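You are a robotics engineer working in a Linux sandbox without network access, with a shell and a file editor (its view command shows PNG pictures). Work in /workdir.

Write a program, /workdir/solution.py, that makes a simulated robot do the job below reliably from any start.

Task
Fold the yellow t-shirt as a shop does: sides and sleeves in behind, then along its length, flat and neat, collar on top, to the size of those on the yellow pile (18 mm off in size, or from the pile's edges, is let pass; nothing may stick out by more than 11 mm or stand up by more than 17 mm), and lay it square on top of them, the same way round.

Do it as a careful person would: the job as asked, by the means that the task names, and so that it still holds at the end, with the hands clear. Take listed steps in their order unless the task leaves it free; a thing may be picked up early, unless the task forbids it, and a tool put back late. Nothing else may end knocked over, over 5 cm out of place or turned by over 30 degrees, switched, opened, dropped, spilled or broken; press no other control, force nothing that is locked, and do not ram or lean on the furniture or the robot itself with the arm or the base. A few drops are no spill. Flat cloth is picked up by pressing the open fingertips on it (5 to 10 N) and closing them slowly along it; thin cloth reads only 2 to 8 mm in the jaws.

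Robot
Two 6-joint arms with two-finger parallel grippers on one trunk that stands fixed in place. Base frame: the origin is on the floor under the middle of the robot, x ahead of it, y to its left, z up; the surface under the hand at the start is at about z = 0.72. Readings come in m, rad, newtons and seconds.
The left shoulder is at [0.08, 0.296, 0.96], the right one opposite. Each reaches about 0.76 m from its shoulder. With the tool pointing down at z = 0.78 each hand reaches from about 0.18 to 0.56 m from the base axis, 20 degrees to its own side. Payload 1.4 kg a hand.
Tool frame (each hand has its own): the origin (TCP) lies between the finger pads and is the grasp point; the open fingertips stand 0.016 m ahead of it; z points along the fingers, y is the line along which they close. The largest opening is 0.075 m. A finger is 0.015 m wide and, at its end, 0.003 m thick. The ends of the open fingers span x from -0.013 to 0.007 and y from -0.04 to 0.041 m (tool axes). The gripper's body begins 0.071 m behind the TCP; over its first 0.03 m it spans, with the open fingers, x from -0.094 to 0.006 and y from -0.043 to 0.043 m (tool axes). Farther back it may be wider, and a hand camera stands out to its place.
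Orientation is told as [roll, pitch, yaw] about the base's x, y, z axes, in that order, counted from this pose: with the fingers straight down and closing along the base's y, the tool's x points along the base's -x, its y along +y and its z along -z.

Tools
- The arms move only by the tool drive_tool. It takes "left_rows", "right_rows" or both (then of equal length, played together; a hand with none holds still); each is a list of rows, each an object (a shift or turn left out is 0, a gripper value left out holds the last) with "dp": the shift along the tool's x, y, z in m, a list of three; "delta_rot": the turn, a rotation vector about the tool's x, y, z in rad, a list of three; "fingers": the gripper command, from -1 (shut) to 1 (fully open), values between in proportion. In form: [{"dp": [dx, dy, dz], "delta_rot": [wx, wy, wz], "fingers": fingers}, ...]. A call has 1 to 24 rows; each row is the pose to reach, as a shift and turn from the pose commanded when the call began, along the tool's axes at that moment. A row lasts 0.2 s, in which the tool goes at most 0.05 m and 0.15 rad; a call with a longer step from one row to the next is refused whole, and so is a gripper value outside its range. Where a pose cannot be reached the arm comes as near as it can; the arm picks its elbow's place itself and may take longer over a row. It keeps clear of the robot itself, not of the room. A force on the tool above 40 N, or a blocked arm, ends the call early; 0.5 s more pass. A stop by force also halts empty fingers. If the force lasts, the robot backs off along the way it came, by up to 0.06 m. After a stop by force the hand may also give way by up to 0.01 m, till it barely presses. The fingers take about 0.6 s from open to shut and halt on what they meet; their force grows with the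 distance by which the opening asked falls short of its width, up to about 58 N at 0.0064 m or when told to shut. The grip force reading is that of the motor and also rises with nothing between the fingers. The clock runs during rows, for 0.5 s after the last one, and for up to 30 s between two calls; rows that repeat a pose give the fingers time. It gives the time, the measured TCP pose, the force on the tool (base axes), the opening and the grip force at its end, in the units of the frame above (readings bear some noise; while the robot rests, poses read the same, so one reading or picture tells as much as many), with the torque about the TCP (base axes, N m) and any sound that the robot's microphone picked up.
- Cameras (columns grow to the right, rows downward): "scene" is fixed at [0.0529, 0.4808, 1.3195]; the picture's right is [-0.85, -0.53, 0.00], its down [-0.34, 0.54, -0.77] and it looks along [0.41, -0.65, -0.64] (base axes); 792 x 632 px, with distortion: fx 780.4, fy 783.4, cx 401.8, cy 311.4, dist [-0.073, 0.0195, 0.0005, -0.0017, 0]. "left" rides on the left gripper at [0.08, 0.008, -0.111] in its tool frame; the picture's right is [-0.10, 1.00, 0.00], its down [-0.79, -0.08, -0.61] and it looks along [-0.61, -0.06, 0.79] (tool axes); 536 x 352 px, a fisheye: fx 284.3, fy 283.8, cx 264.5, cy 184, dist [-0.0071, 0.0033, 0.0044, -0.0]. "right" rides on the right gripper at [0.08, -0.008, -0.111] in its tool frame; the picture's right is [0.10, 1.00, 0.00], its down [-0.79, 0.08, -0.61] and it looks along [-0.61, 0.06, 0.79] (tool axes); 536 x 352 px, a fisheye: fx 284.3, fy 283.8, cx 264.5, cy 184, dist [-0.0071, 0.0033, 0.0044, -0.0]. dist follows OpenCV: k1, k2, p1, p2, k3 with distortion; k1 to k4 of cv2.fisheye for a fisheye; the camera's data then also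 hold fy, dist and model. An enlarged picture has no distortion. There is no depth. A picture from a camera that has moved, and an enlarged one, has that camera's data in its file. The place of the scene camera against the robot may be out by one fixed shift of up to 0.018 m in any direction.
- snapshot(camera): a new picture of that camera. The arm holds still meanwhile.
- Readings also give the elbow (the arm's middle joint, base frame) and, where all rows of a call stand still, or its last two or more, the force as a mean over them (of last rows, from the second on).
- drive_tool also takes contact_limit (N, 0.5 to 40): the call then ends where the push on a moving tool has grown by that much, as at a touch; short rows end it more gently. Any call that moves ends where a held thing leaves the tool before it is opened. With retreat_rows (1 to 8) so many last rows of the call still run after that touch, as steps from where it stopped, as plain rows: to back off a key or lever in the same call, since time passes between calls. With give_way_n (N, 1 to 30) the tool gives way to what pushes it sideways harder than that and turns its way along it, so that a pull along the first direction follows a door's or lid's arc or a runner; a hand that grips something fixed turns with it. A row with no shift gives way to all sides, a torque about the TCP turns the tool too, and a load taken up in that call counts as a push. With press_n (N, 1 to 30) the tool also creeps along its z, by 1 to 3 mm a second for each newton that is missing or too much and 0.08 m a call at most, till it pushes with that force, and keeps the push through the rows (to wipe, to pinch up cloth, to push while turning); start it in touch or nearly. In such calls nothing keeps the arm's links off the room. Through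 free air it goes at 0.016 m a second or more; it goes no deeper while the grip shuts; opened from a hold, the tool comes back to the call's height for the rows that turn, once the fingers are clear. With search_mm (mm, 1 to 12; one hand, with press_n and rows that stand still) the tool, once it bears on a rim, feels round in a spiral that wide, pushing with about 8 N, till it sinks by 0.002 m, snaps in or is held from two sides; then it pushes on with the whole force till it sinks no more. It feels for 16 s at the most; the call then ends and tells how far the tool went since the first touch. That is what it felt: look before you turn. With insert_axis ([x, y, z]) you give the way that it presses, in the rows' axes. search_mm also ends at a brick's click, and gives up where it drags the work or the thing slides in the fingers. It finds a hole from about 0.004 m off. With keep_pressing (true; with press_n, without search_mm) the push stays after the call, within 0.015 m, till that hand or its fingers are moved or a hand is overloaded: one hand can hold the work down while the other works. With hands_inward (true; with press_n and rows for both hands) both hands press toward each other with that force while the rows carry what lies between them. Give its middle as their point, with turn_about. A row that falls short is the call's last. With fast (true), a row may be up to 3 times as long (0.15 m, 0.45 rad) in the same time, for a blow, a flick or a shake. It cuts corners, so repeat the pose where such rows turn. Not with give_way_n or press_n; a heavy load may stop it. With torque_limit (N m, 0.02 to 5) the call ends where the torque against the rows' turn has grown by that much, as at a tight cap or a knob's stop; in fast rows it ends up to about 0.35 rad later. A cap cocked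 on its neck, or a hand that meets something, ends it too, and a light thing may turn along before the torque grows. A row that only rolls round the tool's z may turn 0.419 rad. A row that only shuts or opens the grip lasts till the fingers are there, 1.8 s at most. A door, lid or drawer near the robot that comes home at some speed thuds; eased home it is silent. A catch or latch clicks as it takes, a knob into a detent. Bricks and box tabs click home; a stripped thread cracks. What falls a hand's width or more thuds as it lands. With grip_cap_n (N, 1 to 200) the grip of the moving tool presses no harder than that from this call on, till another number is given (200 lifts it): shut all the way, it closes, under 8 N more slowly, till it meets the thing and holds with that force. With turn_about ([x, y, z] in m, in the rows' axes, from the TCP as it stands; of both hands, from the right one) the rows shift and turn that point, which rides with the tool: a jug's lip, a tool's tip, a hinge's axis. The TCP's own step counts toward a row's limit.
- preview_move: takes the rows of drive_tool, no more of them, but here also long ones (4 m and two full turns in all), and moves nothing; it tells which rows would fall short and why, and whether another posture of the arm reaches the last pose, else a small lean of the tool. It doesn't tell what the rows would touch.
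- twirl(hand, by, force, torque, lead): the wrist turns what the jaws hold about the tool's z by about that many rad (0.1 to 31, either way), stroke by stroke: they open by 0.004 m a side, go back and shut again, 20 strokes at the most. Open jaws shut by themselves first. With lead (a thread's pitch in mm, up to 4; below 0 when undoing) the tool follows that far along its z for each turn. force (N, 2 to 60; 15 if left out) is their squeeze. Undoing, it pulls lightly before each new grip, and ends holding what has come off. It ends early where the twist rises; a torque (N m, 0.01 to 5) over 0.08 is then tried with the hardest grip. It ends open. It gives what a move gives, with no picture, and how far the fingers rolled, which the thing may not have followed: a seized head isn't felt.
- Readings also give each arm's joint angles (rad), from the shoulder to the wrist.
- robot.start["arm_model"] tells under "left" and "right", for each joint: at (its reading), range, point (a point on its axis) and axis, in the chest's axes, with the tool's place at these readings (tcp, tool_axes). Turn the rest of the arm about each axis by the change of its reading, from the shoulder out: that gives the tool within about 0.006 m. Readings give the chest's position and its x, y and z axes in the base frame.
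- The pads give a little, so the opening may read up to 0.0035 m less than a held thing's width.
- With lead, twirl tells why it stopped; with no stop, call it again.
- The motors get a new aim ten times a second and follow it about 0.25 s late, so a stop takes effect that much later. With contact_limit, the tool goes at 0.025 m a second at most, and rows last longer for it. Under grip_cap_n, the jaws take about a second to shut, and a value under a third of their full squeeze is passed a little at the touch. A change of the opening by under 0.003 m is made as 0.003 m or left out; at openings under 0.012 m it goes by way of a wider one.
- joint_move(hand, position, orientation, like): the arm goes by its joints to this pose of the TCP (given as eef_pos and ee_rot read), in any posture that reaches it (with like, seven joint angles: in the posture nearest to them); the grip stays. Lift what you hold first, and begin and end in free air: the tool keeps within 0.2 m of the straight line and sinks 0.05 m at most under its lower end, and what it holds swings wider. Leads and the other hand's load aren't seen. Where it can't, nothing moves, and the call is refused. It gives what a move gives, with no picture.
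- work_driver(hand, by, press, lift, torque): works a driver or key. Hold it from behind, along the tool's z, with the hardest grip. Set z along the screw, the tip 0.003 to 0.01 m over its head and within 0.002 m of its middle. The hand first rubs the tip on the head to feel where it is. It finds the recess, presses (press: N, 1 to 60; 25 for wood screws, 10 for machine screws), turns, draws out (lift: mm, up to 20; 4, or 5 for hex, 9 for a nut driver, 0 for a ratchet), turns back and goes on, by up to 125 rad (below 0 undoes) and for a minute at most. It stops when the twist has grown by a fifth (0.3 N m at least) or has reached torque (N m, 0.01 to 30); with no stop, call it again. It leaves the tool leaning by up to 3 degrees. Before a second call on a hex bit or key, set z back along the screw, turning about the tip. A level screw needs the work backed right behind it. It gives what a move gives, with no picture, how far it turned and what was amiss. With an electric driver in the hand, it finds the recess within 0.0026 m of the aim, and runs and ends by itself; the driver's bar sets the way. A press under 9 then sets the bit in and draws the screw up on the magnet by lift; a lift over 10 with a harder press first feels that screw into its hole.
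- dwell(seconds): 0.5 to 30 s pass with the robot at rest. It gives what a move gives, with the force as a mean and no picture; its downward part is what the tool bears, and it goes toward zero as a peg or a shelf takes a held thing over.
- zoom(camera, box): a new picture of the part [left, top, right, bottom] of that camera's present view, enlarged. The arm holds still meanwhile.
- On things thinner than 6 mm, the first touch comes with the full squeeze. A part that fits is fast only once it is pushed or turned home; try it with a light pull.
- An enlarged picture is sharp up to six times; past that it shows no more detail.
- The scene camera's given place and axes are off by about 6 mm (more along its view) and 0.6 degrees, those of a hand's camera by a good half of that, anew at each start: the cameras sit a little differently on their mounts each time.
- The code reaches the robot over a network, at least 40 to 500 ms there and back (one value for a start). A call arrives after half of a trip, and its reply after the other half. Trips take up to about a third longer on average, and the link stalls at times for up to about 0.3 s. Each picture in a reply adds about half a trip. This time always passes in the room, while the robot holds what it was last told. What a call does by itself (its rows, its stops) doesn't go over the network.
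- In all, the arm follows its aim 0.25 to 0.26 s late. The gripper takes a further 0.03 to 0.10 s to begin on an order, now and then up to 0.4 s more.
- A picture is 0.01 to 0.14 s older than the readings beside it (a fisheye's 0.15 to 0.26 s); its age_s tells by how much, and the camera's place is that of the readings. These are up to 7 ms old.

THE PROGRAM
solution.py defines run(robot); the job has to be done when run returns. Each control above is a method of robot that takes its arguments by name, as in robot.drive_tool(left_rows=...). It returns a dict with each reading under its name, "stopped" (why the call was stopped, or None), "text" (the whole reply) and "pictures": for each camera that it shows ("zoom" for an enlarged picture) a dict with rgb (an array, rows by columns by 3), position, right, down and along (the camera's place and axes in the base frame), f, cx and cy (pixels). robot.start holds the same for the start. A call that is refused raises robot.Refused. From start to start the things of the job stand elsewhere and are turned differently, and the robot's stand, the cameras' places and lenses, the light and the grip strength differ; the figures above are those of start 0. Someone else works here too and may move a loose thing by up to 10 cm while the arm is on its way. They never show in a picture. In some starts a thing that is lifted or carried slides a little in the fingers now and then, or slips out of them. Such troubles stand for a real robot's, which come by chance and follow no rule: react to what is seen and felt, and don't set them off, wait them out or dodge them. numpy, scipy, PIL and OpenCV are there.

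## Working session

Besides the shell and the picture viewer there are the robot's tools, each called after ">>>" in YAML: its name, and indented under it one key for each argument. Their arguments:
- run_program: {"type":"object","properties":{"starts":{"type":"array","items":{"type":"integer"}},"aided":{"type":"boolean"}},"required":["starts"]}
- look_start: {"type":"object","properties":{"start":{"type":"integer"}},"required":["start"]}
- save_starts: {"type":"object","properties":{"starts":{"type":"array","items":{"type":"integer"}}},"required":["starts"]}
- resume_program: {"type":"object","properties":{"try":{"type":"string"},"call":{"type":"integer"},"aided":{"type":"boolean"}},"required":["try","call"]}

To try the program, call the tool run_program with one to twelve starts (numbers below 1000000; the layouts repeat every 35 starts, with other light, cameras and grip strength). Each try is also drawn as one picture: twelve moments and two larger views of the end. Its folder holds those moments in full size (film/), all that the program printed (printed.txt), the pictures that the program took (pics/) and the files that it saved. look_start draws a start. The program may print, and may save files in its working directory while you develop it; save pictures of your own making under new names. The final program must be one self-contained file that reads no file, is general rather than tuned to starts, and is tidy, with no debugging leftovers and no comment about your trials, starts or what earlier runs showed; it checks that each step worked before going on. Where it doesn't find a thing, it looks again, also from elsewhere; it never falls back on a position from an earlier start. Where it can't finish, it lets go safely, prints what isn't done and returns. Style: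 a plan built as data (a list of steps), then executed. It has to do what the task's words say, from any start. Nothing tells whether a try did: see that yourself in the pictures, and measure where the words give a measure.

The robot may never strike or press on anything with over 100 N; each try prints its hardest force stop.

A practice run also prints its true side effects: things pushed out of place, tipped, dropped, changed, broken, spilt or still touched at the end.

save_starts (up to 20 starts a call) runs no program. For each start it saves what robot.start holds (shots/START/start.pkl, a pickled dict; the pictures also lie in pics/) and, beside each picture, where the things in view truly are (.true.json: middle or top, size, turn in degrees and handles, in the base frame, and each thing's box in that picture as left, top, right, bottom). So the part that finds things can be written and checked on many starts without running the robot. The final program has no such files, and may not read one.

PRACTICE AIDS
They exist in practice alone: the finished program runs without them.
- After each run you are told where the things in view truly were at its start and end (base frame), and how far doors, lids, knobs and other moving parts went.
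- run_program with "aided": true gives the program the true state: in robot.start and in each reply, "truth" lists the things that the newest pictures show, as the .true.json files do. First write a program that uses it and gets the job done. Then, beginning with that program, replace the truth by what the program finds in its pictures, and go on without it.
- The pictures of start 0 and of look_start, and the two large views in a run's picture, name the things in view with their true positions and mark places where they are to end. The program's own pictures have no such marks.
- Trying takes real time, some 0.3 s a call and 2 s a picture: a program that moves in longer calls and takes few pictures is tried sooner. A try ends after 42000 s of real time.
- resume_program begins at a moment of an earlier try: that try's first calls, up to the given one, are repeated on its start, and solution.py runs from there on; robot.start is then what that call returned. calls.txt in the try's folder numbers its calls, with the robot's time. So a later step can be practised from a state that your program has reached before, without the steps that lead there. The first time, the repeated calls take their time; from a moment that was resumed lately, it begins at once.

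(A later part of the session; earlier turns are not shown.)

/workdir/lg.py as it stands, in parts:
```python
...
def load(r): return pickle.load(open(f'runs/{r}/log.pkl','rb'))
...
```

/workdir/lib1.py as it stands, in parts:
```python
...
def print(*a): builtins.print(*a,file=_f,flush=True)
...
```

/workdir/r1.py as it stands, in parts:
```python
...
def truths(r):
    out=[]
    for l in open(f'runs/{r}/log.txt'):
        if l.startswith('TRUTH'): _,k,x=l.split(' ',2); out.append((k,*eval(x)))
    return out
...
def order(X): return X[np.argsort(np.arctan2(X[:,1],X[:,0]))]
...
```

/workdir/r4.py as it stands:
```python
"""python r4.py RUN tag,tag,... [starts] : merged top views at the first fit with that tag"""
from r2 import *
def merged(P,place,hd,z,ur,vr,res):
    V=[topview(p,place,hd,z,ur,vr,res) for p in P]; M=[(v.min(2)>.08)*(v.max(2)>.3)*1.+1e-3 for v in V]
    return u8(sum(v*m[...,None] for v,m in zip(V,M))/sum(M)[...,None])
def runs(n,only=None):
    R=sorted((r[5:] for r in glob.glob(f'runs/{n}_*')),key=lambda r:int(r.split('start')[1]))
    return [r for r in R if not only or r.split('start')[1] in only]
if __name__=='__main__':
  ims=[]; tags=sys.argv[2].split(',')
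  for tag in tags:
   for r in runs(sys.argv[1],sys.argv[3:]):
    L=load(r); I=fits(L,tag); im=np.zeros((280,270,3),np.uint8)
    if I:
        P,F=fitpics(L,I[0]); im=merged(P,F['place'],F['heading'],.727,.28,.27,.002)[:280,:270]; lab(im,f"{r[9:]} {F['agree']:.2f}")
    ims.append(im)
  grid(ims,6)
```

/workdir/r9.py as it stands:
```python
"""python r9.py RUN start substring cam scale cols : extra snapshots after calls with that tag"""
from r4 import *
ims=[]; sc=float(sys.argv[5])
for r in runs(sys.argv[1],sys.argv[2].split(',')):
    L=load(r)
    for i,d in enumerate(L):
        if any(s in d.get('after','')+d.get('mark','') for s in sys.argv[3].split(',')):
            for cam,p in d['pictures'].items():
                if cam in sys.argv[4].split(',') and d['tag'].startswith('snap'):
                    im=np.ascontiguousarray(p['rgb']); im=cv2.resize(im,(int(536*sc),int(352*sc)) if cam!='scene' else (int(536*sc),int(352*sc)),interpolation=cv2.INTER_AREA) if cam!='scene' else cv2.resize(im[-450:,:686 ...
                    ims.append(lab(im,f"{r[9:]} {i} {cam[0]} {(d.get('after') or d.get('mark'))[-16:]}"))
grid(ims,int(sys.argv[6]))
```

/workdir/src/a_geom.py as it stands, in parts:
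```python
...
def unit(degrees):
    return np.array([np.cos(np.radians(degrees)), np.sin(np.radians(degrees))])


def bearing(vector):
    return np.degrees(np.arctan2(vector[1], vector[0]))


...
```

View /workdir/v/m.jpg

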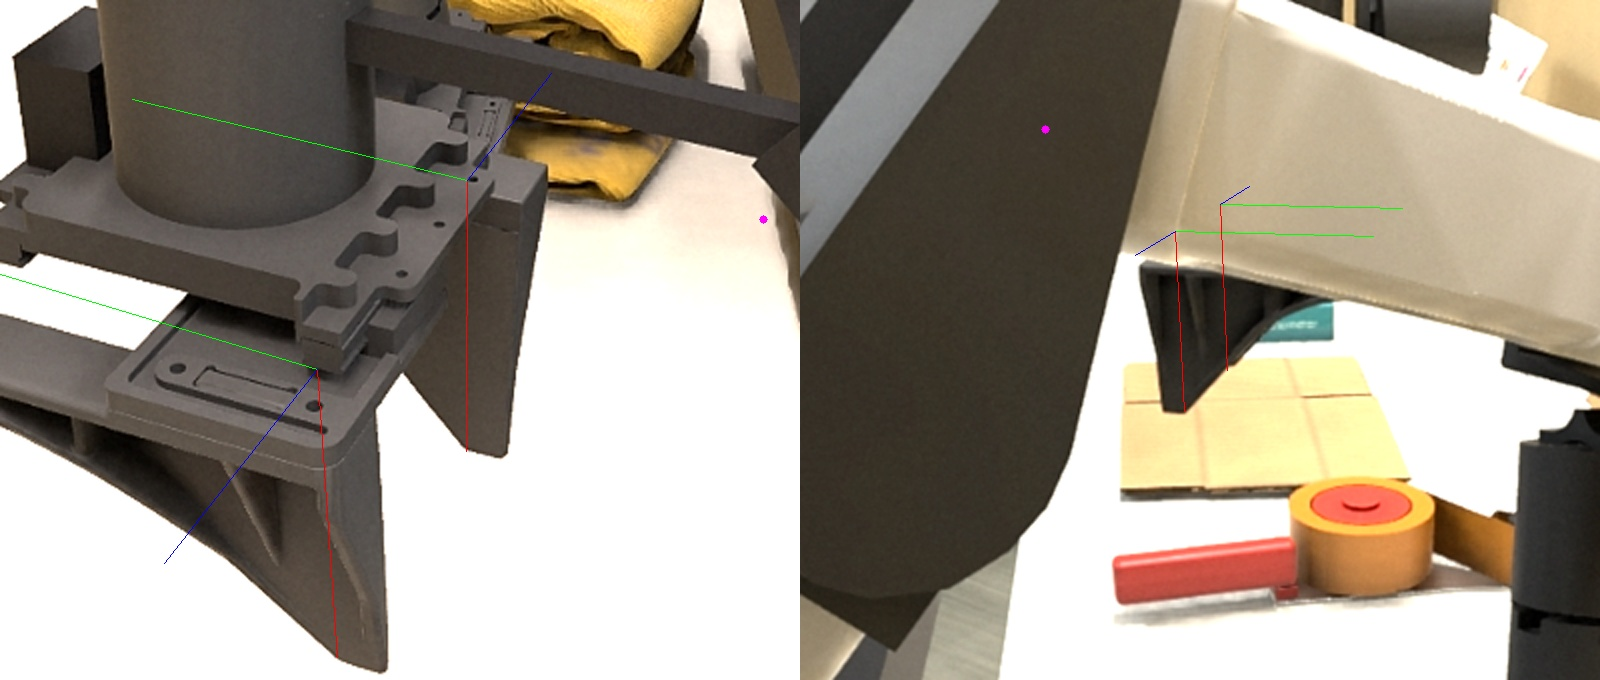

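```bash
cd /workdir && cat dry.py fake.py | head -120; cat src/x_ghost.py; cat build.py; python - <<'E'
import pickle,numpy as np
s=pickle.load(open('shots/0/start.pkl','rb'))
for h in('left','right'):
    m=s['arm_model'][h]; print(h,np.round(m['range'],2).tolist(),np.round(m['at'],2).tolist(),np.round(m['point'],3).tolist(),np.round(m['axis'],2).tolist(),m['tcp'])
E
```

```text
"""kinematic dry run of solution.py, with rendered stand-in pictures taken from the job's own belief"""
import pickle,numpy as np,sys,os,time
from scipy.spatial.transform import Rotation as Rot
from cam import truth
def dry(start,path='/workdir/solution.py',verbose=False):
    T=truth(start); os.chdir('/workdir/tmp'); G={}; exec(open(path).read(),G); R0=G['TOOL_DOWN']
    class Fake:
        class Refused(Exception): pass
        def __init__(s):
            s.start=pickle.load(open(f'/workdir/shots/{start}/start.pkl','rb')); s.start['truth']=T; s.st={k:v for k,v in s.start.items() if k not in('pictures','arm_model')}
            s.A={h:G['Arm'](h,s.start) for h in('left','right')}; s.worst=[]
        def drive_tool(s,**a):
            n=None
            for h in('left','right'):
                rows=a.get(h+'_rows')
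                if not rows: continue
                assert 1<=len(rows)<=24 and n in(None,len(rows)); n=len(rows); A=s.A[h]; q=A.joints
                p=np.array(s.st[h+'_eef_pos']);R=Rot.from_euler('xyz',s.st[h+'_ee_rot']).as_matrix()@R0; lp=np.zeros(3);lw=np.zeros(3)
                for r in rows:
                    dp=np.array(r.get('dp',[0,0,0.]));w=np.array(r.get('delta_rot',[0,0,0.]))
                    if np.linalg.norm(dp-lp)>.05 or max(np.linalg.norm(w-lw),(Rot.from_rotvec(lw).inv()*Rot.from_rotvec(w)).magnitude())>.15: print('!!! step too long',h,np.linalg.norm(dp-lp),np.linalg.norm(w-lw))
                    lp,lw=dp,w
                    if 'fingers' in r: assert -1<=r['fingers']<=1; s.st[h+'_opening']=max((r['fingers']+1)/2*.075,.003)
                    R1=R@Rot.from_rotvec(w).as_matrix(); tip=p+R@dp+R1[:,2]*.016; q=A.inverse(tip,R1,q); t1,R2,_=A.forward(q)
                    if np.linalg.norm(t1-tip)>.002: print('  short',h,np.round(tip,3),round(np.linalg.norm(t1-tip)*1e3))
                s.st[h+'_eef_pos']=list(p+R@dp); s.st[h+'_ee_rot']=list(Rot.from_matrix(R1@R0).as_euler('xyz')); j=np.zeros(7); j[G['JOINTS']]=q; s.st[h+'_joint angles']=list(j); A.read(s.st)
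            s.st['clock']+=.2*n+.5
            return {**s.st,'stopped':None,'text':''}
        def dwell(s,seconds): s.st['clock']+=seconds; return {**s.st,'stopped':None,'text':''}
        def snapshot(s,camera): s.st['clock']+=.17; return {**s.st,'pictures':{camera:s.start['pictures'][camera]},'truth':None}
    sh=next(t for t in T if 'neck' in t); c=np.array(sh['own_corners'])[:,:2]; o=(c[0]+c[1])/2; hd=G['bearing'](np.array(sh['neck'][:2])-o)
    pl=max((t for t in T if t['name'].startswith('folded')),key=lambda t:t['centre'][2],default={'centre':[.45,-.54,.77],'yaw':-80}); Thing=G['Thing']; seen=set()
    def search(pictures,shape,area,headings):
        if shape not in seen and shape is G['FLAT']: seen.add(shape); return Thing(shape,o-G['unit'](hd)*G['HEM'],hd)
        if shape not in seen and shape is G['PILE']: seen.add(shape); return Thing(shape,pl['centre'][:2],pl['yaw']+90)
        return Thing(shape,[(area[0]+area[1])/2,(area[2]+area[3])/2],np.mean(headings))
    def fit(pictures,guess,*a,**k): guess.edge_count,guess.agreement=300,1.; return guess
    G['search']=search; G['_fit0' if '_fit0' in G else 'fit']=fit
    F=Fake(); t0=time.process_time(); G['run'](F); print(start,'clock',round(F.st['clock']),'cpu',round(time.process_time()-t0,1)); os.chdir('/workdir')
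if __name__=='__main__':
    for s in sys.argv[1:]: dry(int(s))
"""kinematic stand-in for the robot, to catch program errors"""
import pickle,numpy as np,sys,copy
from scipy.spatial.transform import Rotation as Rot
R0=np.diag([-1.,1,-1])
class Fake:
    class Refused(Exception): pass
    def __init__(s,start,truth=None):
        s.start=pickle.load(open(f'/workdir/shots/{start}/start.pkl','rb')); s.st={k:v for k,v in s.start.items() if k not in('pictures','arm_model')}
        if truth: s.start['truth']=truth
        s.truth=truth
    def drive_tool(s,**a):
        n=None
        for h in('left','right'):
            rows=a.get(h+'_rows')
            if not rows: continue
            assert 1<=len(rows)<=24 and n in(None,len(rows)); n=len(rows)
            p=np.array(s.st[h+'_eef_pos']);R=Rot.from_euler('xyz',s.st[h+'_ee_rot']).as_matrix()@R0; lp=np.zeros(3);lw=np.zeros(3)
            for r in rows:
                dp=np.array(r.get('dp',[0,0,0]));w=np.array(r.get('delta_rot',[0,0,0]))
                if np.linalg.norm(dp-lp)>.05 or max(np.linalg.norm(w-lw),(Rot.from_rotvec(lw).inv()*Rot.from_rotvec(w)).magnitude())>.15: print('!!! step too long',h,np.linalg.norm(dp-lp),np.linalg.norm(w-lw))
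                lp,lw=dp,w
                if 'fingers' in r: assert -1<=r['fingers']<=1; s.st[h+'_opening']=max((r['fingers']+1)/2*.075,.003)
            s.st[h+'_eef_pos']=list(p+R@dp); s.st[h+'_ee_rot']=list(Rot.from_matrix(R@Rot.from_rotvec(w).as_matrix()@R0).as_euler('xyz'))
        s.st['clock']+=.2*n+.5
        return {**s.st,'stopped':None,'text':''}
    def snapshot(s,camera): return {'pictures':{camera:s.start['pictures'][camera]},'truth':s.truth}
def EXTRA():
    global fit, search
    real = [True]; f0, s0, l0 = fit, search, Hands.look
    def fit(p, g, *a, **k):
        if real[0]: return f0(p, g, *a, **k)
        g.edge_count, g.agreement = 300, 1.; return g
    def search(p, shape, area, hs): return s0(p, shape, area, hs) if real[0] else Thing(shape, [(area[0]+area[1])/2, (area[2]+area[3])/2], np.mean(hs))
    Hands.look = lambda s, hands=HANDS: l0(s, hands) if real[0] else []
    def seen(job): pile_is_seen(job); real[0] = False
    PLAN[0] = PLAN[0]._replace(check=seen)
    Hands.check_hold = lambda s, *a: None
    Hands.press = lambda s, poses, force, opening, *a: s.move(poses, opening)
    Hands.pinch = lambda s, poses, opening, *a: s.move(poses, 0.004)
    globals()['mark'] = lambda *a: None
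    w0 = Hands.follow
    def follow(s, paths, opening=None, **o):
        paths = {h: np.atleast_2d(p).copy() for h, p in paths.items()}; rows = {}
        if min(p[:, 2].min() for p in paths.values()) < .83:
            for h, p in paths.items():
                arm = s.arms[h]; rows[h + '_rows'] = [{'dp': (arm.rotation.T @ (q - arm.tcp)).tolist(), 'delta_rot': rotvec(arm.rotation.T @ R).tolist()} for q, R in arm.aims(p[-24:])]
            try: t = s.robot.r.preview_move(**rows)['text'].replace('\n', ' ')
            except s.robot.Refused as e: t = 'REF ' + str(e)
            note('PREV', _where(), t)
        for p in paths.values(): p[:, 2] = np.maximum(p[:, 2], np.where(p[:, 1] < -.24, .81, .757))
        try: w0(s, paths, opening)
        except Trouble: pass
    Hands.follow = follow
from cam import truth
PARTS=['a_geom','b_vision','c_shapes','d_move','e_job']
def source(): return ''.join(open(f'/workdir/src/{p}.py').read().rstrip('\n')+'\n' for p in PARTS)
def build(V=None,extra='',out='solution.py'):
    s=source()
    if V is not None:
        K={}
        for k,v in V.items():
            if k is None: K[None]=v; continue
            c=[x for x in truth(k%35) if 'neck' in x][0]['centre']; K[round(c[0],3),round(c[1],3)]=v
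        assert len(K)==len(V)
        s+=open('/workdir/src/z_dev.py').read()+'VAR='+repr(K)+'\n'+extra
    open('/workdir/'+out,'w').write(s)
if __name__=='__main__': build()
left [[-2.58, 3.02], [-1.54, 2.06], [0.0, 0.0], [0.03, 3.05], [-1.54, 1.54], [0.03, 3.11], [-2.06, 2.06]] [0.19, 0.35, 0.0, 1.6, 1.19, 1.57, 0.19] [[0.06, 0.3, -0.041], [0.08, 0.296, 0.0], [0.08, 0.296, 0.0], [0.168, 0.279, 0.248], [0.414, 0.233, 0.213], [0.453, 0.225, 0.139], [0.414, 0.233, 0.104]] [[0.0, 0.0, -1.0], [0.19, 0.98, 0.0], [0.0, 0.0, 0.0], [0.19, 0.98, 0.0], [0.19, 0.98, 0.0], [0.98, -0.19, 0.0], [-0.0, -0.0, 1.0]] [0.3704, 0.2327, -0.0274]
right [[-2.58, 3.02], [-1.54, 2.06], [0.0, 0.0], [0.03, 3.05], [-1.54, 1.54], [0.03, 3.11], [-2.06, 2.06]] [0.58, 0.35, 0.0, 1.6, 1.19, 1.57, 0.58] [[0.06, -0.3, -0.041], [0.077, -0.289, 0.0], [0.077, -0.289, 0.0], [0.153, -0.239, 0.248], [0.362, -0.103, 0.213], [0.395, -0.081, 0.139], [0.362, -0.102, 0.104]] [[0.0, 0.0, 1.0], [-0.55, 0.84, 0.0], [0.0, 0.0, 0.0], [-0.55, 0.84, 0.0], [-0.55, 0.84, 0.0], [-0.84, -0.55, -0.0], [0.0, 0.01, -1.0]] [0.3184, -0.1015, -0.0273]
```

```bash
cd /workdir && sed -n '/def take_by_sides/,/def pile_left/p;/^def near_pile/,/^def fetch/p;/^def lay_on_pile/,/^def shirt_is_on/p' old/src023/e_job.py; grep -n "^BEHIND\|^GAP\|^HANG" old/src023/e_job.py; cat mk11.py | cut -c1-250; python r7.py 023 | grep -v strip | cut -c1-215
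```

```text
    def take_by_sides(self, behind, pitch, lean, bite):
        """Grip both side edges this far behind the neck: one fingertip rests on the cloth, the other comes along the table.

        Gives the row with which the hands hold them."""
        hands, slant = self.hands, np.cos(np.radians(lean))
        wide, u = (bite + GAP) / slant, self.shirt.shape.badge[0] + NECK - BADGE - behind

        def row(outward, height, opening):
            left, right = self.shirt.at(u, HALF + 0.004), self.shirt.at(u, -HALF - 0.004)
            return [*(left + right) / 2, TABLE + height, self.axis()[1], np.linalg.norm(left - right) + 2 * outward, pitch, lean, opening]

        for height in 0.11, 0.04:
            hands.move(astride(row(GAP + height / 5, height, wide)), wide)
            self.shirt = self.look_again(self.shirt, self.shirt.shape)
        hands.press(astride(row(GAP + 0.004 * np.tan(np.radians(lean)), 0.008, wide)), 6, wide, 8)
        held = row(GRIPPED * slant - bite, 0, GRIPPED)
        rows = np.linspace(row(GAP, 0, wide), held, 7)[[0, 1, 2, 3, 4, 5, 6, 6, 6]]
        rows[-3:, 2] += 0.002
        paths = astride(rows)
        hands.follow({hand: path + [0, 0, hands.now(hand)[2] - path[0, 2], 0, 0, 0] for hand, path in paths.items()}, np.r_[wide, rows[:6, 7], 0, 0])
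        hands.check_hold(TWO_PLIES)
        return np.array(held)

    def put_down(self, held, bite):
        """Undo a grip on the side edges, and leave outward and upward."""
        slant = np.cos(np.radians(held[6]))
        opened = held + [0, 0, 0, 0, 2 * (bite + GAP - GRIPPED * slant), 0, 0, (bite + GAP) / slant - GRIPPED]
        rows = np.vstack([np.linspace(held, opened, 5)[1:], curve([opened, opened + [0, 0, 0.012, 0, 0.03, 0, 0, 0], opened + [0, 0, 0.08, 0, 0.05, 0, 0, 0]], 5)])
        self.hands.follow(astride(rows), rows[:, 7])

    def pile_left(self):
def near_pile(job):
    """The pile where both hands reach it, turned so that a straight push on its side takes it home."""
    home, y = job.home, job.shirt.place[1] - 0.33
    place = np.array([np.clip(home.place[0] + (home.place[1] - y) * np.tan(np.radians(home.heading)), 0.39, 0.40), y])
    return Thing(PILE, place, np.clip(bearing(home.place - place) + 90, -3, 8))


def fetch_pile(job):
def lay_on_pile(job):
    """Take the packet by both sides at the shoulders, set its fold on the pile's near end and lay it forward."""
    hands, (behind, pitch, _, bite) = job.hands, CARRY_GRIP
    held = job.take_by_sides(*CARRY_GRIP)
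    way = unit(held[3])
    length = (held[:2] - job.shirt.at(-0.12, 0)) @ way
    end = (length - behind) / 2

    def at(ahead, height, pitch):
        return np.r_[held[:2] + ahead * way, TABLE + height, held[3:5], pitch, held[6:]]

    def on_pile(along, height, pitch):
        return np.r_[job.pile.at(along, -0.005), PILE_TOP + height, job.pile.heading, held[4], pitch, held[6:]]

    lifted, over = at(-0.012, 0.055, 20), on_pile(end - length + 0.03, length + 0.035, 45)
    halfway, laid = on_pile(end - 0.27 * length, 0.68 * length, 42), on_pile(end, 0.008, 20)
    for waypoints, count in [
            ([held, lifted], 4),
            ([lifted, at(-0.07, length - 0.01, 35), at(-0.11, length + 0.1, 42), over], 18),
            ([over, on_pile(end - length + 0.03, length + 0.003, 45), on_pile(end - length + 0.06, length - 0.012, 45), halfway], 9),
            ([halfway, on_pile(end - 0.01, 0.04, 36), laid], 8)]:
        hands.carry(astride(curve(waypoints, count)))
    job.put_down(laid, bite)
    hands.move({"left": PARKED, "right": [*job.pile.at(-0.05, -0.06), 0.98, job.pile.heading + 20, 0, 0]}, WIDE)
    job.pile = Thing(ON_PILE, job.pile.place, job.pile.heading)


def shirt_is_on_pile(job):
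20:GAP, GRIPPED = 0.012, 0.012
from build import *
import sys
S=[5,3,4,26,7,13,16,30,9,29,34,8]; V={}
for i,s in enumerate(S):
    lean,bite=[20,35,48][i%3],[.03,.04][i//3%2]
    V[s]=dict(CUFFING=True,SIDE_PINCHES=[(.208,.105),(-.2185,.097)],CARRY_GRIP=(.05,8,lean,bite)) if i<6 else dict(CUFFING=False,FOLD_HEIGHT=.145,STRIP_PLACE=[.5,.07],SIDE_PINCHES=[(.208,.102),(-.2185,.101)],CARRY_GRIP=(.088,8,lean,bite))
if sys.argv[1:]==['dry']:
    import d3; d3.check(V)
else: build(V,open('src/x_ghost.py' if sys.argv[1:] else 'src/x_extra.py').read()+'PLAN.pop()\n'); print(list(V))
3 {'FFING': True, '_GRIP': (0.05, 8, 35, 0.03)} jaws [(2.7, 2.4), (2.7, 2.4), (2.7, 2.4), (22.6, 32.4), (22.6, 32.4), (22.6, 32.4), (6.9, 2.5), (6.9, 2.5), (6.9, 2.5)] ['a move was stopped: stopped in row 6 (right h
    _half ( -88 -117) ( 109  -99) (  90  126) ( -58  160) own ( 107   78) ( 111  -44) ( -43 -122) ( -53  131) 0.772
    laid  (-124 -101) (  54 -105) (  87   92) ( -96  158) own (  89   77   2) ( -48  146 -57) (-114 -102 -50) ( -10  124 -28) (  82  -29   2) 0.824 0.31 pile [7, 13] 9
4 {'FFING': True, '_GRIP': (0.05, 8, 48, 0.03)} jaws [(3.1, 3.1), (3.1, 3.1), (3.1, 3.1), (45.9, 45.6), (45.9, 45.6), (45.9, 45.6), (4.8, 6.1), (4.8, 6.1), (4.8, 6.1)] ['a move was stopped: stopped in row 4 (right h
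    _half ( -75  -90) ( 117  -99) ( 114  108) ( -77  140) own ( 127   41) ( 134  -45) ( -53  -82) ( -48  100) 0.767
    laid  (-102 -140) (  89 -104) (  59   84) (-134  105) own (  79   32   6) ( 105  -37  10) ( -57 -125  -7) ( -94   66  14) (  81   -2   7) 0.825 0.29 pile [2, 10] -2
5 {'FFING': True, '_GRIP': (0.05, 8, 20, 0.03)} jaws [(3.2, 3.1), (3.2, 3.1), (3.2, 3.1), (6.0, 4.6), (6.0, 4.6), (6.0, 4.6)] []
    _half ( -65 -104) ( 119 -105) ( 121  135) ( -66  164) own ( 140   85) ( 141  -54) ( -54 -108) ( -57   71) 0.769
    laid  (-127  -91) (  72 -117) (  83  114) (-113  116) own ( 103   61  11) (  99  -55  10) ( -84 -107 -24) ( -96   61  12) (  84  -17  13) 0.828 0.3 pile [3, 10] 0
7 {'FFING': True, '_GRIP': (0.05, 8, 35, 0.04)} jaws [(3.0, 3.3), (3.0, 3.3), (3.0, 3.3), (5.2, 4.1), (5.2, 4.1), (5.2, 4.1)] []
    _half ( -61 -127) ( 113  -95) ( 124  137) ( -59  152) own ( 141   83) ( 127  -78) ( -49 -121) ( -39  100) 0.772
    laid  ( -81  -80) (  80 -108) ( 101   97) ( -98  159) own ( 106   64   8) ( -64  164 -60) (  -6 -100  -4) ( -70   94  25) (  95  -11   2) 0.833 0.3 pile [6, 0] 3
8 {'FFING': False, 'EIGHT': 0.145, '_GRIP': (0.088, 8, 48, 0.04)} jaws [(66.2, 56.0), (66.2, 56.0), (66.2, 56.0), (56.2, 56.2), (56.2, 56.2), (56.2, 56.2), (7.0, 6.2), (7.0, 6.2), (7.0, 6.2)] ['a move was stopped: s
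    _half (-103  -94) ( 117 -102) (  99  120) (-116   95) own ( -13   56) (  -7  -10) (  37   51) (  51  -30) 0.759
    laid  ( -99 -122) ( 102 -111) (  68  109) (-130   72) own (  19   82   1) (  37  -49   2) (  28   37  19) (  43  -36  32) (  77  -19   2) 0.824 0.26 pile [2, 8] -4
9 {'FFING': False, 'EIGHT': 0.145, '_GRIP': (0.088, 8, 48, 0.03)} jaws [(3.5, 5.3), (3.5, 5.3), (3.5, 5.3)] []
    _half (-110  -94) ( 111 -104) ( 111  110) (-101  105) own ( -32   42) (  -9  -22) (  34   40) (  43  -36) 0.762
    laid  (-124 -119) (  76 -101) (  53  108) (-131  110) own ( -86   98  -8) (  11  -93   1) ( -42  -29   4) ( -54   74  10) (  62   -6   2) 0.826 0.27 pile [7, 12] 10
13 {'FFING': True, '_GRIP': (0.05, 8, 48, 0.04)} jaws [(3.6, 2.9), (3.6, 2.9), (3.6, 2.9), (7.4, 6.7), (7.4, 6.7), (7.4, 6.7)] []
    _half ( -67 -135) ( 114  -92) ( 118  142) ( -93  110) own ( 131  110) ( 128  -26) ( -63 -103) ( -57  115) 0.773
    laid  (-103 -140) (  81 -113) ( 112  108) (-101   98) own ( 125   68   7) ( 109  -49  10) ( -88 -103 -43) ( -56  101  -5) ( 102  -28   7) 0.828 0.31 pile [3, 11] 0
16 {'FFING': False, 'EIGHT': 0.145, '_GRIP': (0.088, 8, 20, 0.03)} jaws [(0.0, 4.2), (0.0, 4.2), (0.0, 4.2), (0.0, 1.2), (0.0, 1.2), (0.0, 1.2), (0.0, 1.8), (0.0, 1.8), (0.0, 1.8)] ['the left hand does not hold the 
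    _half (-101  -88) ( 109 -103) ( 100  125) (-111  100) own ( -30   36) ( -41  -21) (  36   57) (  52  -21) 0.76
26 {'FFING': True, '_GRIP': (0.05, 8, 20, 0.04)} jaws [(1.9, 1.7), (1.9, 1.7), (1.9, 1.7), (16.0, 16.8), (16.0, 16.8), (16.0, 16.8), (1.7, 1.9), (1.7, 1.9), (1.7, 1.9)] ["the shirt's left side is out of reach", 'the
29 {'FFING': False, 'EIGHT': 0.145, '_GRIP': (0.088, 8, 20, 0.04)} jaws [(6.6, 5.0), (6.6, 5.0), (6.6, 5.0)] []
    _half (-105 -106) ( 110 -114) ( 105  110) (-104   98) own (  -7   24) (   2  -46) (  44   27) (  46  -33) 0.763
    laid  ( -97 -113) (  98 -112) (  93  119) (-108   92) own (  31   74   1) (  51  -64   2) (  49   29   7) (  58  -22  16) ( 104   -4   2) 0.826 0.27 pile [6, 12] 7
30 {'FFING': False, 'EIGHT': 0.145, '_GRIP': (0.088, 8, 35, 0.03)} jaws [(3.4, 3.7), (3.4, 3.7), (3.4, 3.7)] []
    _half (-106 -101) ( 117 -103) (  97  120) (-111   98) own ( -21   33) ( -18  -37) (  26   33) (  51  -23) 0.76
    laid  (-107  -70) (  82 -124) (  61  107) (-220  137) own (-139  100 -60) ( -78  145 -60) ( -42  -61   1) ( -69   84  11) (  78   -7   2) 0.813 0.34 pile [2, 11] -1
34 {'FFING': False, 'EIGHT': 0.145, '_GRIP': (0.088, 8, 35, 0.04)} jaws [(7.2, 3.6), (7.2, 3.6), (7.2, 3.6)] ['the left hand does not get where it should', 'the left hand does not get where it should']
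    _half (-128 -109) ( 100 -132) ( 111  102) (-112   98) own ( -24   23) ( -32  -42) (  42   -1) (  33  -42) 0.756
```

View /workdir/v/m.jpg

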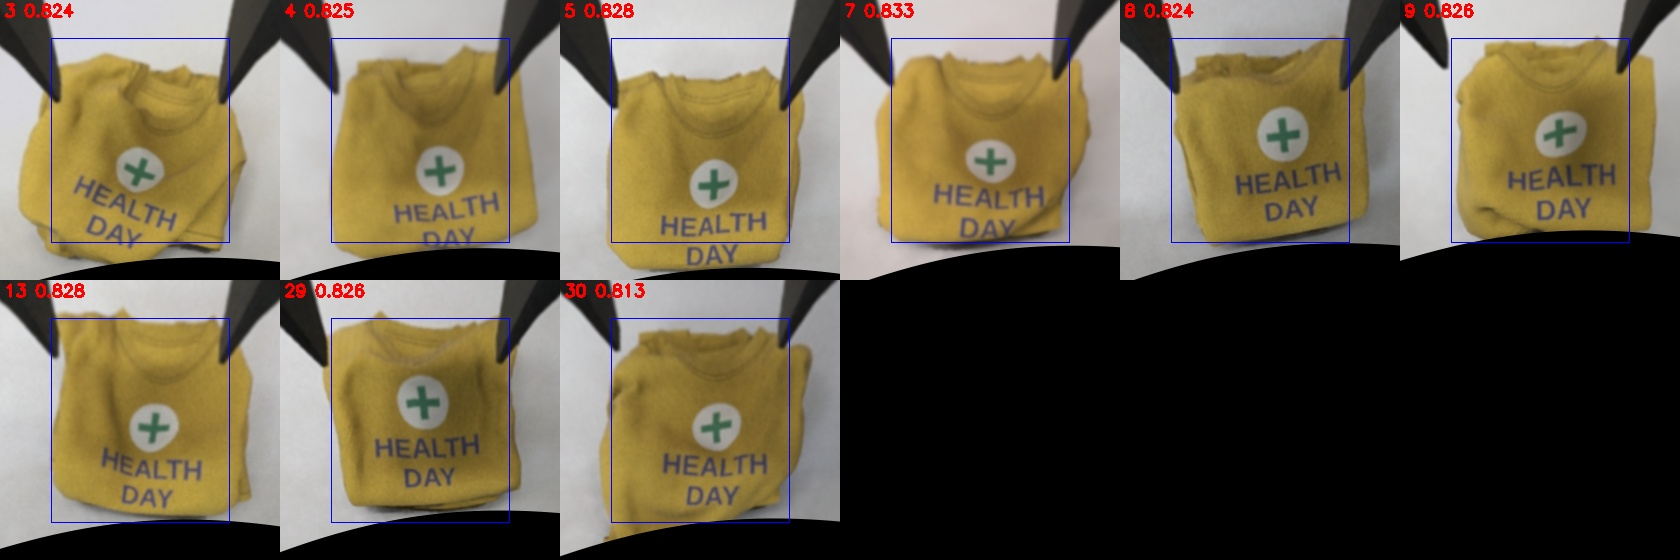

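```bash
cd /workdir && python - <<'E'
from r4 import *
for n in ('014','017','019'):
  for r in runs(n):
    try: L=load(r); v=eval(open(f'runs/{r}/log.txt').readline()[4:]); T=truths(r)
    except Exception as e: print(r,e); continue
    s=''
    for k,t,pl in T:
        if t and k=='turn_strip':
            nk=np.array(t['neck'][:2]); c=np.array(t['centre'][:2]); h=bearing(nk-c); o=nk-unit(h)*.2435
            C=order(loc(t['corners'],o,h))*1e3; O=loc(t['own_corners'],o,h)*1e3
            s+='strip hem %3.0f sh %3.0f  hemgap %3.0f slv %4.0f'%(C[3,1]-C[0,1],C[2,1]-C[1,1],O[0,1]-O[1,1],O[2,1]-O[3,1])
        if t and pl and k in('fold_onto_pile',):
            o,h=np.array(pl[-1][0][:2]),pl[-1][1]; C=order(loc(t['corners'],o,h))*1e3; O=loc(t['own_corners']+[t['neck']],o,h)*1e3
            s+=' | fold %3.0f sh %3.0f hemgap %3.0f slv %4.0f L %3.0f top %.3f'%(C[3,1]-C[0,1],C[2,1]-C[1,1],O[0,1]-O[1,1],O[2,1]-O[3,1],O[4,0]-(C[0,0]+C[3,0])/2,t['top_z'])
    J=[(round(d['left_opening']*1e3,1),round(d['right_opening']*1e3,1)) for d in L if 'fold_onto' in d['tag'] and d['tag'].endswith('pinch')]
    print(r[:3],r[9:].ljust(3),s,J[-1:],{k[-5:]:x for k,x in v.items() if k[:4]=='FOLD'})
E
```

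```text
014 35  strip hem 197 sh 171  hemgap  67 slv   93 | fold 186 sh 207 hemgap 103 slv   39 L 224 top 0.823 [(6.5, 3.9)] {'_SPAN': 0.145}
014 38  strip hem 179 sh 192  hemgap  26 slv   74 | fold 182 sh 285 hemgap 207 slv -112 L 226 top 0.817 [(4.0, 3.6)] {'_SPAN': 0.17}
014 42  strip hem 190 sh 188  hemgap  44 slv  126 | fold 180 sh 263 hemgap 188 slv  -54 L 224 top 0.820 [(2.7, 3.0)] {'_SPAN': 0.17}
014 43  strip hem 184 sh 177  hemgap  32 slv  134 | fold 171 sh 265 hemgap 175 slv  -27 L 222 top 0.821 [(4.4, 5.2)] {'_SPAN': 0.145}
014 44  strip hem 184 sh 159  hemgap  44 slv  120 | fold 171 sh 260 hemgap 205 slv    3 L 233 top 0.824 [(3.6, 4.3)] {'_SPAN': 0.17}
014 48  strip hem 167 sh 153  hemgap 121 slv  103 | fold 166 sh 207 hemgap 151 slv  -19 L 236 top 0.835 [(4.6, 4.7)] {'_SPAN': 0.145}
014 51  strip hem 183 sh 170  hemgap  48 slv  116 [(4.6, 4.1)] {'_SPAN': 0.17}
014 57  strip hem 172 sh 193  hemgap  19 slv  135 | fold 179 sh 239 hemgap  87 slv    3 L 224 top 0.820 [(3.8, 4.6)] {'_SPAN': 0.145}
014 61  strip hem 193 sh 145  hemgap  72 slv  115 | fold 168 sh 225 hemgap 126 slv   89 L 231 top 0.818 [(3.9, 2.3)] {'_SPAN': 0.17}
014 64  strip hem 190 sh 175  hemgap  63 slv  137 | fold 180 sh 248 hemgap 134 slv  -33 L 221 top 0.820 [(6.3, 3.9)] {'_SPAN': 0.145}
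014 65  strip hem 162 sh 183  hemgap  25 slv  105 | fold 179 sh 233 hemgap 116 slv    8 L 226 top 0.815 [(4.3, 3.4)] {'_SPAN': 0.17}
014 215  [] {'_SPAN': 0.145}
017 0   strip hem 173 sh 160  hemgap -67 slv -117 [] {}
017 1   strip hem 151 sh 179  hemgap -36 slv -111 [] {}
017 3   strip hem 181 sh 140  hemgap -69 slv -116 [] {}
017 4   strip hem 193 sh 177  hemgap -94 slv  -92 [] {}
017 5   strip hem 195 sh 160  hemgap -94 slv -104 [] {}
017 7   strip hem 146 sh 177  hemgap -52 slv -128 [] {}
017 8   strip hem 162 sh 154  hemgap -118 slv  -79 [] {}
017 13  strip hem 163 sh 185  hemgap  -7 slv -114 [] {}
017 16  strip hem 147 sh 181  hemgap -96 slv  -88 [] {}
017 26  strip hem 178 sh 157  hemgap -61 slv  -75 [] {}
017 30  strip hem 168 sh 158  hemgap -84 slv  -98 [] {}
017 44  strip hem 192 sh 150  hemgap -88 slv -113 [] {}
019 3   strip hem 147 sh 184  hemgap  26 slv   97 | fold 169 sh 239 hemgap  95 slv   26 L 228 top 0.814 [(7.3, 6.7)] {'_SPAN': 0.12, 'TILTS': (32, 28), 'FORCE': 12, 'ENING': 0.05}
019 4   strip hem 155 sh 185  hemgap  23 slv  126 | fold 169 sh 232 hemgap 111 slv   51 L 227 top 0.815 [(7.5, 7.1)] {'_SPAN': 0.12, 'TILTS': (32, 28), 'FORCE': 12, 'ENING': 0.05}
019 5   strip hem 178 sh 168  hemgap  15 slv  142 | fold 158 sh 222 hemgap 107 slv   66 L 231 top 0.819 [(7.0, 6.3)] {'_SPAN': 0.12, 'TILTS': (32, 28), 'FORCE': 12, 'ENING': 0.05}
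019 7   strip hem 186 sh 177  hemgap  35 slv  128 | fold 166 sh 252 hemgap  97 slv  -16 L 233 top 0.819 [(6.7, 7.0)] {'_SPAN': 0.16, 'TILTS': (25, 20), 'FORCE': 12, 'ENING': 0.05}
019 8   strip hem 173 sh 154  hemgap  34 slv   95 | fold 176 sh 246 hemgap 127 slv   -3 L 209 top 0.814 [(5.6, 5.0)] {'_SPAN': 0.16, 'TILTS': (25, 20), 'FORCE': 20, 'ENING': 0.06}
019 9   strip hem 183 sh 189  hemgap  28 slv  114 | fold 158 sh 232 hemgap 110 slv   61 L 208 top 0.819 [(8.0, 8.3)] {'_SPAN': 0.12, 'TILTS': (32, 28), 'FORCE': 20, 'ENING': 0.06}
019 13  strip hem 189 sh 181  hemgap  27 slv  119 | fold 184 sh 215 hemgap  68 slv   71 L 210 top 0.812 [(7.9, 5.5)] {'_SPAN': 0.16, 'TILTS': (25, 20), 'FORCE': 12, 'ENING': 0.05}
019 16  strip hem 158 sh 142  hemgap  17 slv   77 | fold 179 sh 212 hemgap  -7 slv   45 L 263 top 0.829 [(4.5, 5.1)] {'_SPAN': 0.12, 'TILTS': (32, 28), 'FORCE': 20, 'ENING': 0.06}
019 26  strip hem 178 sh 157  hemgap  25 slv  112 | fold 169 sh 247 hemgap 157 slv   21 L 229 top 0.818 [(4.8, 6.1)] {'_SPAN': 0.16, 'TILTS': (25, 20), 'FORCE': 12, 'ENING': 0.05}
019 29  strip hem 158 sh 153  hemgap  33 slv  108 | fold 194 sh 232 hemgap  94 slv   -2 L 263 top 0.830 [(3.9, 4.7)] {'_SPAN': 0.16, 'TILTS': (25, 20), 'FORCE': 20, 'ENING': 0.06}
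019 30  strip hem 158 sh 187  hemgap  15 slv  104 | fold 149 sh 218 hemgap  97 slv   79 L 242 top 0.827 [(8.7, 7.7)] {'_SPAN': 0.12, 'TILTS': (32, 28), 'FORCE': 20, 'ENING': 0.06}
019 34  strip hem 166 sh 202  hemgap  25 slv  104 | fold 181 sh 243 hemgap  89 slv  -13 L 234 top 0.813 [(6.4, 4.4)] {'_SPAN': 0.16, 'TILTS': (25, 20), 'FORCE': 20, 'ENING': 0.06}
```

```bash
cd /workdir && for s in 5 13; do grep -n -B7 -m1 TROUBLE runs/024_start$s/log.txt | cut -c1-170; done; grep -A26 -m1 "fold_in_half" runs/024_start13/log.txt | cut -c1-170; grep "TRUTH turn_strip" runs/024_start13/log.txt | cut -c1-700; grep -B9 -m1 TROUBLE runs/024_start16/log.txt | cut -c1-260
```

```text
172-      l [ 0.3096 -0.1732  0.804 ] off [  3.9 -10.5  17.3] F [-1.6, 2.0, 7.6] 0.0063
173-      r [ 0.344  -0.3179  0.7874] off [-0.2  0.8  0.7] F [0.0, -0.4, 1.2] 0.0042
174-    >> left hand out of reach, approached as far as the arm can: row 6 (row 6: the arm would meet the robot's body; short by 0.005 m and 0.0 rad)
175-108 lay_on_pile/put_down/follow 9 t=158.2 real=5129 
176-      l [ 0.3092 -0.1738  0.8035] off [ 19.9 -55.4 -77.6] F [-0.8, 3.2, 5.6] 0.0103
177-      r [ 0.3449 -0.3245  0.7894] off [ -5.5  41.  -91.7] F [-1.6, 2.1, 0.9] 0.0102
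178-    >> left hand out of reach, approached as far as the arm can: row 1 (row 1: the arm would meet the robot's body; short by 0.022 m and 0.052 rad)
179:TROUBLE the left hand does not get where it should
178-      l [ 0.3194 -0.1807  0.8063] off [  6.8 -12.4  19.6] F [-2.0, 1.0, 6.1] 0.0046
179-      r [ 0.3482 -0.314   0.7916] off [-0.9  1.3  4.9] F [-0.8, 0.2, 2.1] 0.0043
180-    >> left hand out of reach, approached as far as the arm can: row 5 (row 5: the arm would meet the robot's body; short by 0.003 m and 0.0 rad)
181-109 lay_on_pile/put_down/follow 9 t=154.4 real=4758 
182-      l [ 0.32   -0.1816  0.8071] off [ 23.8 -57.5 -74. ] F [0.2, -1.1, 5.3] 0.0091
183-      r [ 0.349  -0.3198  0.7901] off [ -6.2  42.4 -91. ] F [0.7, 1.0, 0.8] 0.0103
184-    >> left hand out of reach, approached as far as the arm can: row 1 (row 1: the arm would meet the robot's body; short by 0.025 m and 0.052 rad)
185:TROUBLE the left hand does not get where it should
50 fold_in_half/fold_over/take/move/follow 19 t=82.9 real=2201 
      l [0.4791 0.1977 0.8539] off [-1.   2.   0.9] F [-3.8, -0.7, -0.6] 0.0749
      r [ 0.4686 -0.0481  0.8538] off [0.  1.  0.8] F [-6.3, -2.5, -1.2] 0.0749
  FIT 52 STRIP [0.4904 0.0661] -3.0 [ 3 -4 -1 -2  1 -1 -5  3 -3  7  1  0  3 -4] 143 0.97 cpu 0.02
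53 fold_in_half/fold_over/take/move/follow 6 t=85.1 real=2213 
      l [0.4669 0.1474 0.7721] off [-1.3 -1.9 -0.9] F [-1.0, 0.1, 0.9] 0.0749
      r [ 0.4592 -0.0138  0.7739] off [-1.3  1.7  0.9] F [1.6, -1.4, 0.3] 0.0749
  FIT 55 STRIP [0.4741 0.0745] -1.6 [ 2 -3  0 -4 -1 -4 -5  5 -1  9  1  0  2 -3] 80 0.98 cpu 0.02
56 fold_in_half/fold_over/take/pinch/press/move/follow 4 t=86.8 real=2242 
      l [0.4496 0.1587 0.7342] off [0.6 1.6 1.2] F [-2.4, 0.7, 1.4] 0.0499
      r [ 0.4483 -0.0091  0.7327] off [ 3.1 -1.3 -0.3] F [0.7, -0.1, 0.9] 0.0499
57 fold_in_half/fold_over/take/pinch/press 4 t=88.2 real=2295 
      l [0.4498 0.1521 0.7265] off [ 0.8 -5.  -6.5] F [-3.0, 3.0, 13.5] 0.0499
      r [ 0.4499 -0.001   0.7233] off [ 4.7  6.9 -9.7] F [1.7, 0.2, 12.0] 0.0499
58 fold_in_half/fold_over/take/pinch 2 t=94.6 real=2740 
      l [0.4517 0.1473 0.7262] off [ 2.6 -9.9 -6.8] F [-1.2, 1.7, 15.0] 0.007
      r [0.4551 0.0048 0.7222] off [  9.9  12.6 -10.8] F [-1.7, -4.1, 14.0] 0.0058
59 fold_in_half/fold_over/carry/follow 9 t=97.0 real=2894 
      l [0.5167 0.1532 0.9221] off [ -2.3  -2.3 -11.4] F [0.8, 0.1, -1.8] 0.0062
      r [ 0.5118 -0.0083  0.9204] off [ -3.3   1.1 -13.1] F [-2.2, -0.8, -2.2] 0.0055
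61 fold_in_half/fold_over/carry/follow 13 t=100.3 real=3056 
      l [0.3197 0.1596 0.7404] off [ 5.1 -0.7  4.4] F [0.9, -1.5, -0.3] 0.0062
      r [ 0.3153 -0.0048  0.7379] off [ 4.5 -0.1  1.9] F [0.1, 0.3, 1.5] 0.0055
63 fold_in_half/fold_over/release/follow 5 t=102.1 real=3123 
      l [0.3053 0.1604 0.8008] off [-2.4  0.6 -4.6] F [1.8, -0.7, -0.8] 0.0403
      r [ 0.3028 -0.0031  0.8015] off [-0.5  1.5 -1.4] F [1.3, 0.4, -2.8] 0.0406
64 packet_is_folded/find_shirt/find/move/follow 19 t=106.6 real=3138 
TRUTH turn_strip ({'name': 'yellow t-shirt', 'centre': [0.51, 0.069, 0.727], 'corners': [[0.719, -0.031, 0.736], [0.721, 0.15, 0.725], [0.262, 0.173, 0.731], [0.249, -0.009, 0.722]], 'top_z': 0.743, 'own_corners': [[0.257, 0.098, 0.722], [0.252, 0.071, 0.722], [0.629, 0.108, 0.721], [0.636, 0.004, 0.731]], 'lies_open': 0.49, 'neck': [0.725, 0.05, 0.722]}, [])
      l [0.403  0.1434 0.7387] off [1.5 1.5 2.8] F [-0.6, 1.8, 9.8] 0.0549
      r [ 0.4179 -0.0341  0.7368] off [0.5 0.3 0.9] F [-0.4, -0.7, 1.6] 0.0555
86 lay_on_pile/take_by_sides/press 7 t=132.4 real=3573 
      l [0.403  0.1434 0.7384] off [1.4 1.5 2.5] F [-3.9, 2.2, 10.5] 0.0549
      r [ 0.4205 -0.0304  0.7254] off [  3.1   4.1 -10.5] F [-3.2, -2.4, 8.5] 0.0555
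87 lay_on_pile/take_by_sides/follow 8 t=134.5 real=3728 stopped in row 6 (left hand): the held thing left the tool; the commanded pose is now the measured one
      l [0.4094 0.1223 0.7238] off [3.2 3.4 0.2] F [0.2, -0.1, 1.2] 0.0141
      r [ 0.4189 -0.0147  0.7237] off [ 1.  -3.6  0.1] F [2.6, 0.9, 1.4] 0.0147
    >> stopped in row 6 (left hand): the held thing left the tool; the commanded pose is now the measured one
TROUBLE a move was stopped: stopped in row 6 (left hand): the held thing left the tool; the commanded pose is now the measured one
```

```bash
cd /workdir && python r9.py 024 4,7,26,9 side left 0.78 4; cat r2.py | head -60
```

```text
from r1 import *
def fitpics(L,i):
    """pictures belonging to the last fit logged at entry i, with their errors"""
    A=arms(L); F=L[i]['fits'][-1]; P=[]; j=i
    idx=[k for k in range(i,0,-1) if L[k]['tag'].startswith('snap') and next(iter(L[k]['pictures'])) in HANDS][:len(F['errors'])][::-1]
    for k,(h,e) in zip(idx,F['errors']): p=pic(A,L[k]); p.error=e; p.truth=L[k].get('truth'); P.append(p)
    return P,F
def fits(L,key): return [i for i,d in enumerate(L) if 'fits' in d and key in d['tag']]
def u8(v): return np.ascontiguousarray(np.clip(v*215,0,255).astype(np.uint8))
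if __name__=='__main__':
  ims=[]
  for r in sorted(glob.glob(f'runs/{sys.argv[1]}_*')):
    r=r[5:]; L=load(r); I=fits(L,'shirt_is_on_pile')
    if not I: continue
    P,F=fitpics(L,I[0]); k,t,pl=next(x for x in truths(r) if x[0]=='fold_onto_pile'); c,h=np.array(pl[-1][0][:2]),pl[-1][1]
    im=u8(topview(P[0],c,h,.79,.17,.17,.001)); cv2.rectangle(im,(170-107,170-122),(170+107,170+122),(0,0,255),1)
    for k,col in (('corners',(255,0,0)),('own_corners',(0,150,0))):
        for x in t[k]: d=np.array(x[:2])-c; cv2.circle(im,(int(170-d@unit(h+90)*1e3),int(170-d@unit(h)*1e3)),3,col,-1)
    ims.append(lab(im,f"{r[9:]} {t['lies_open']} {t['top_z']}"))
  grid(ims,4)
```

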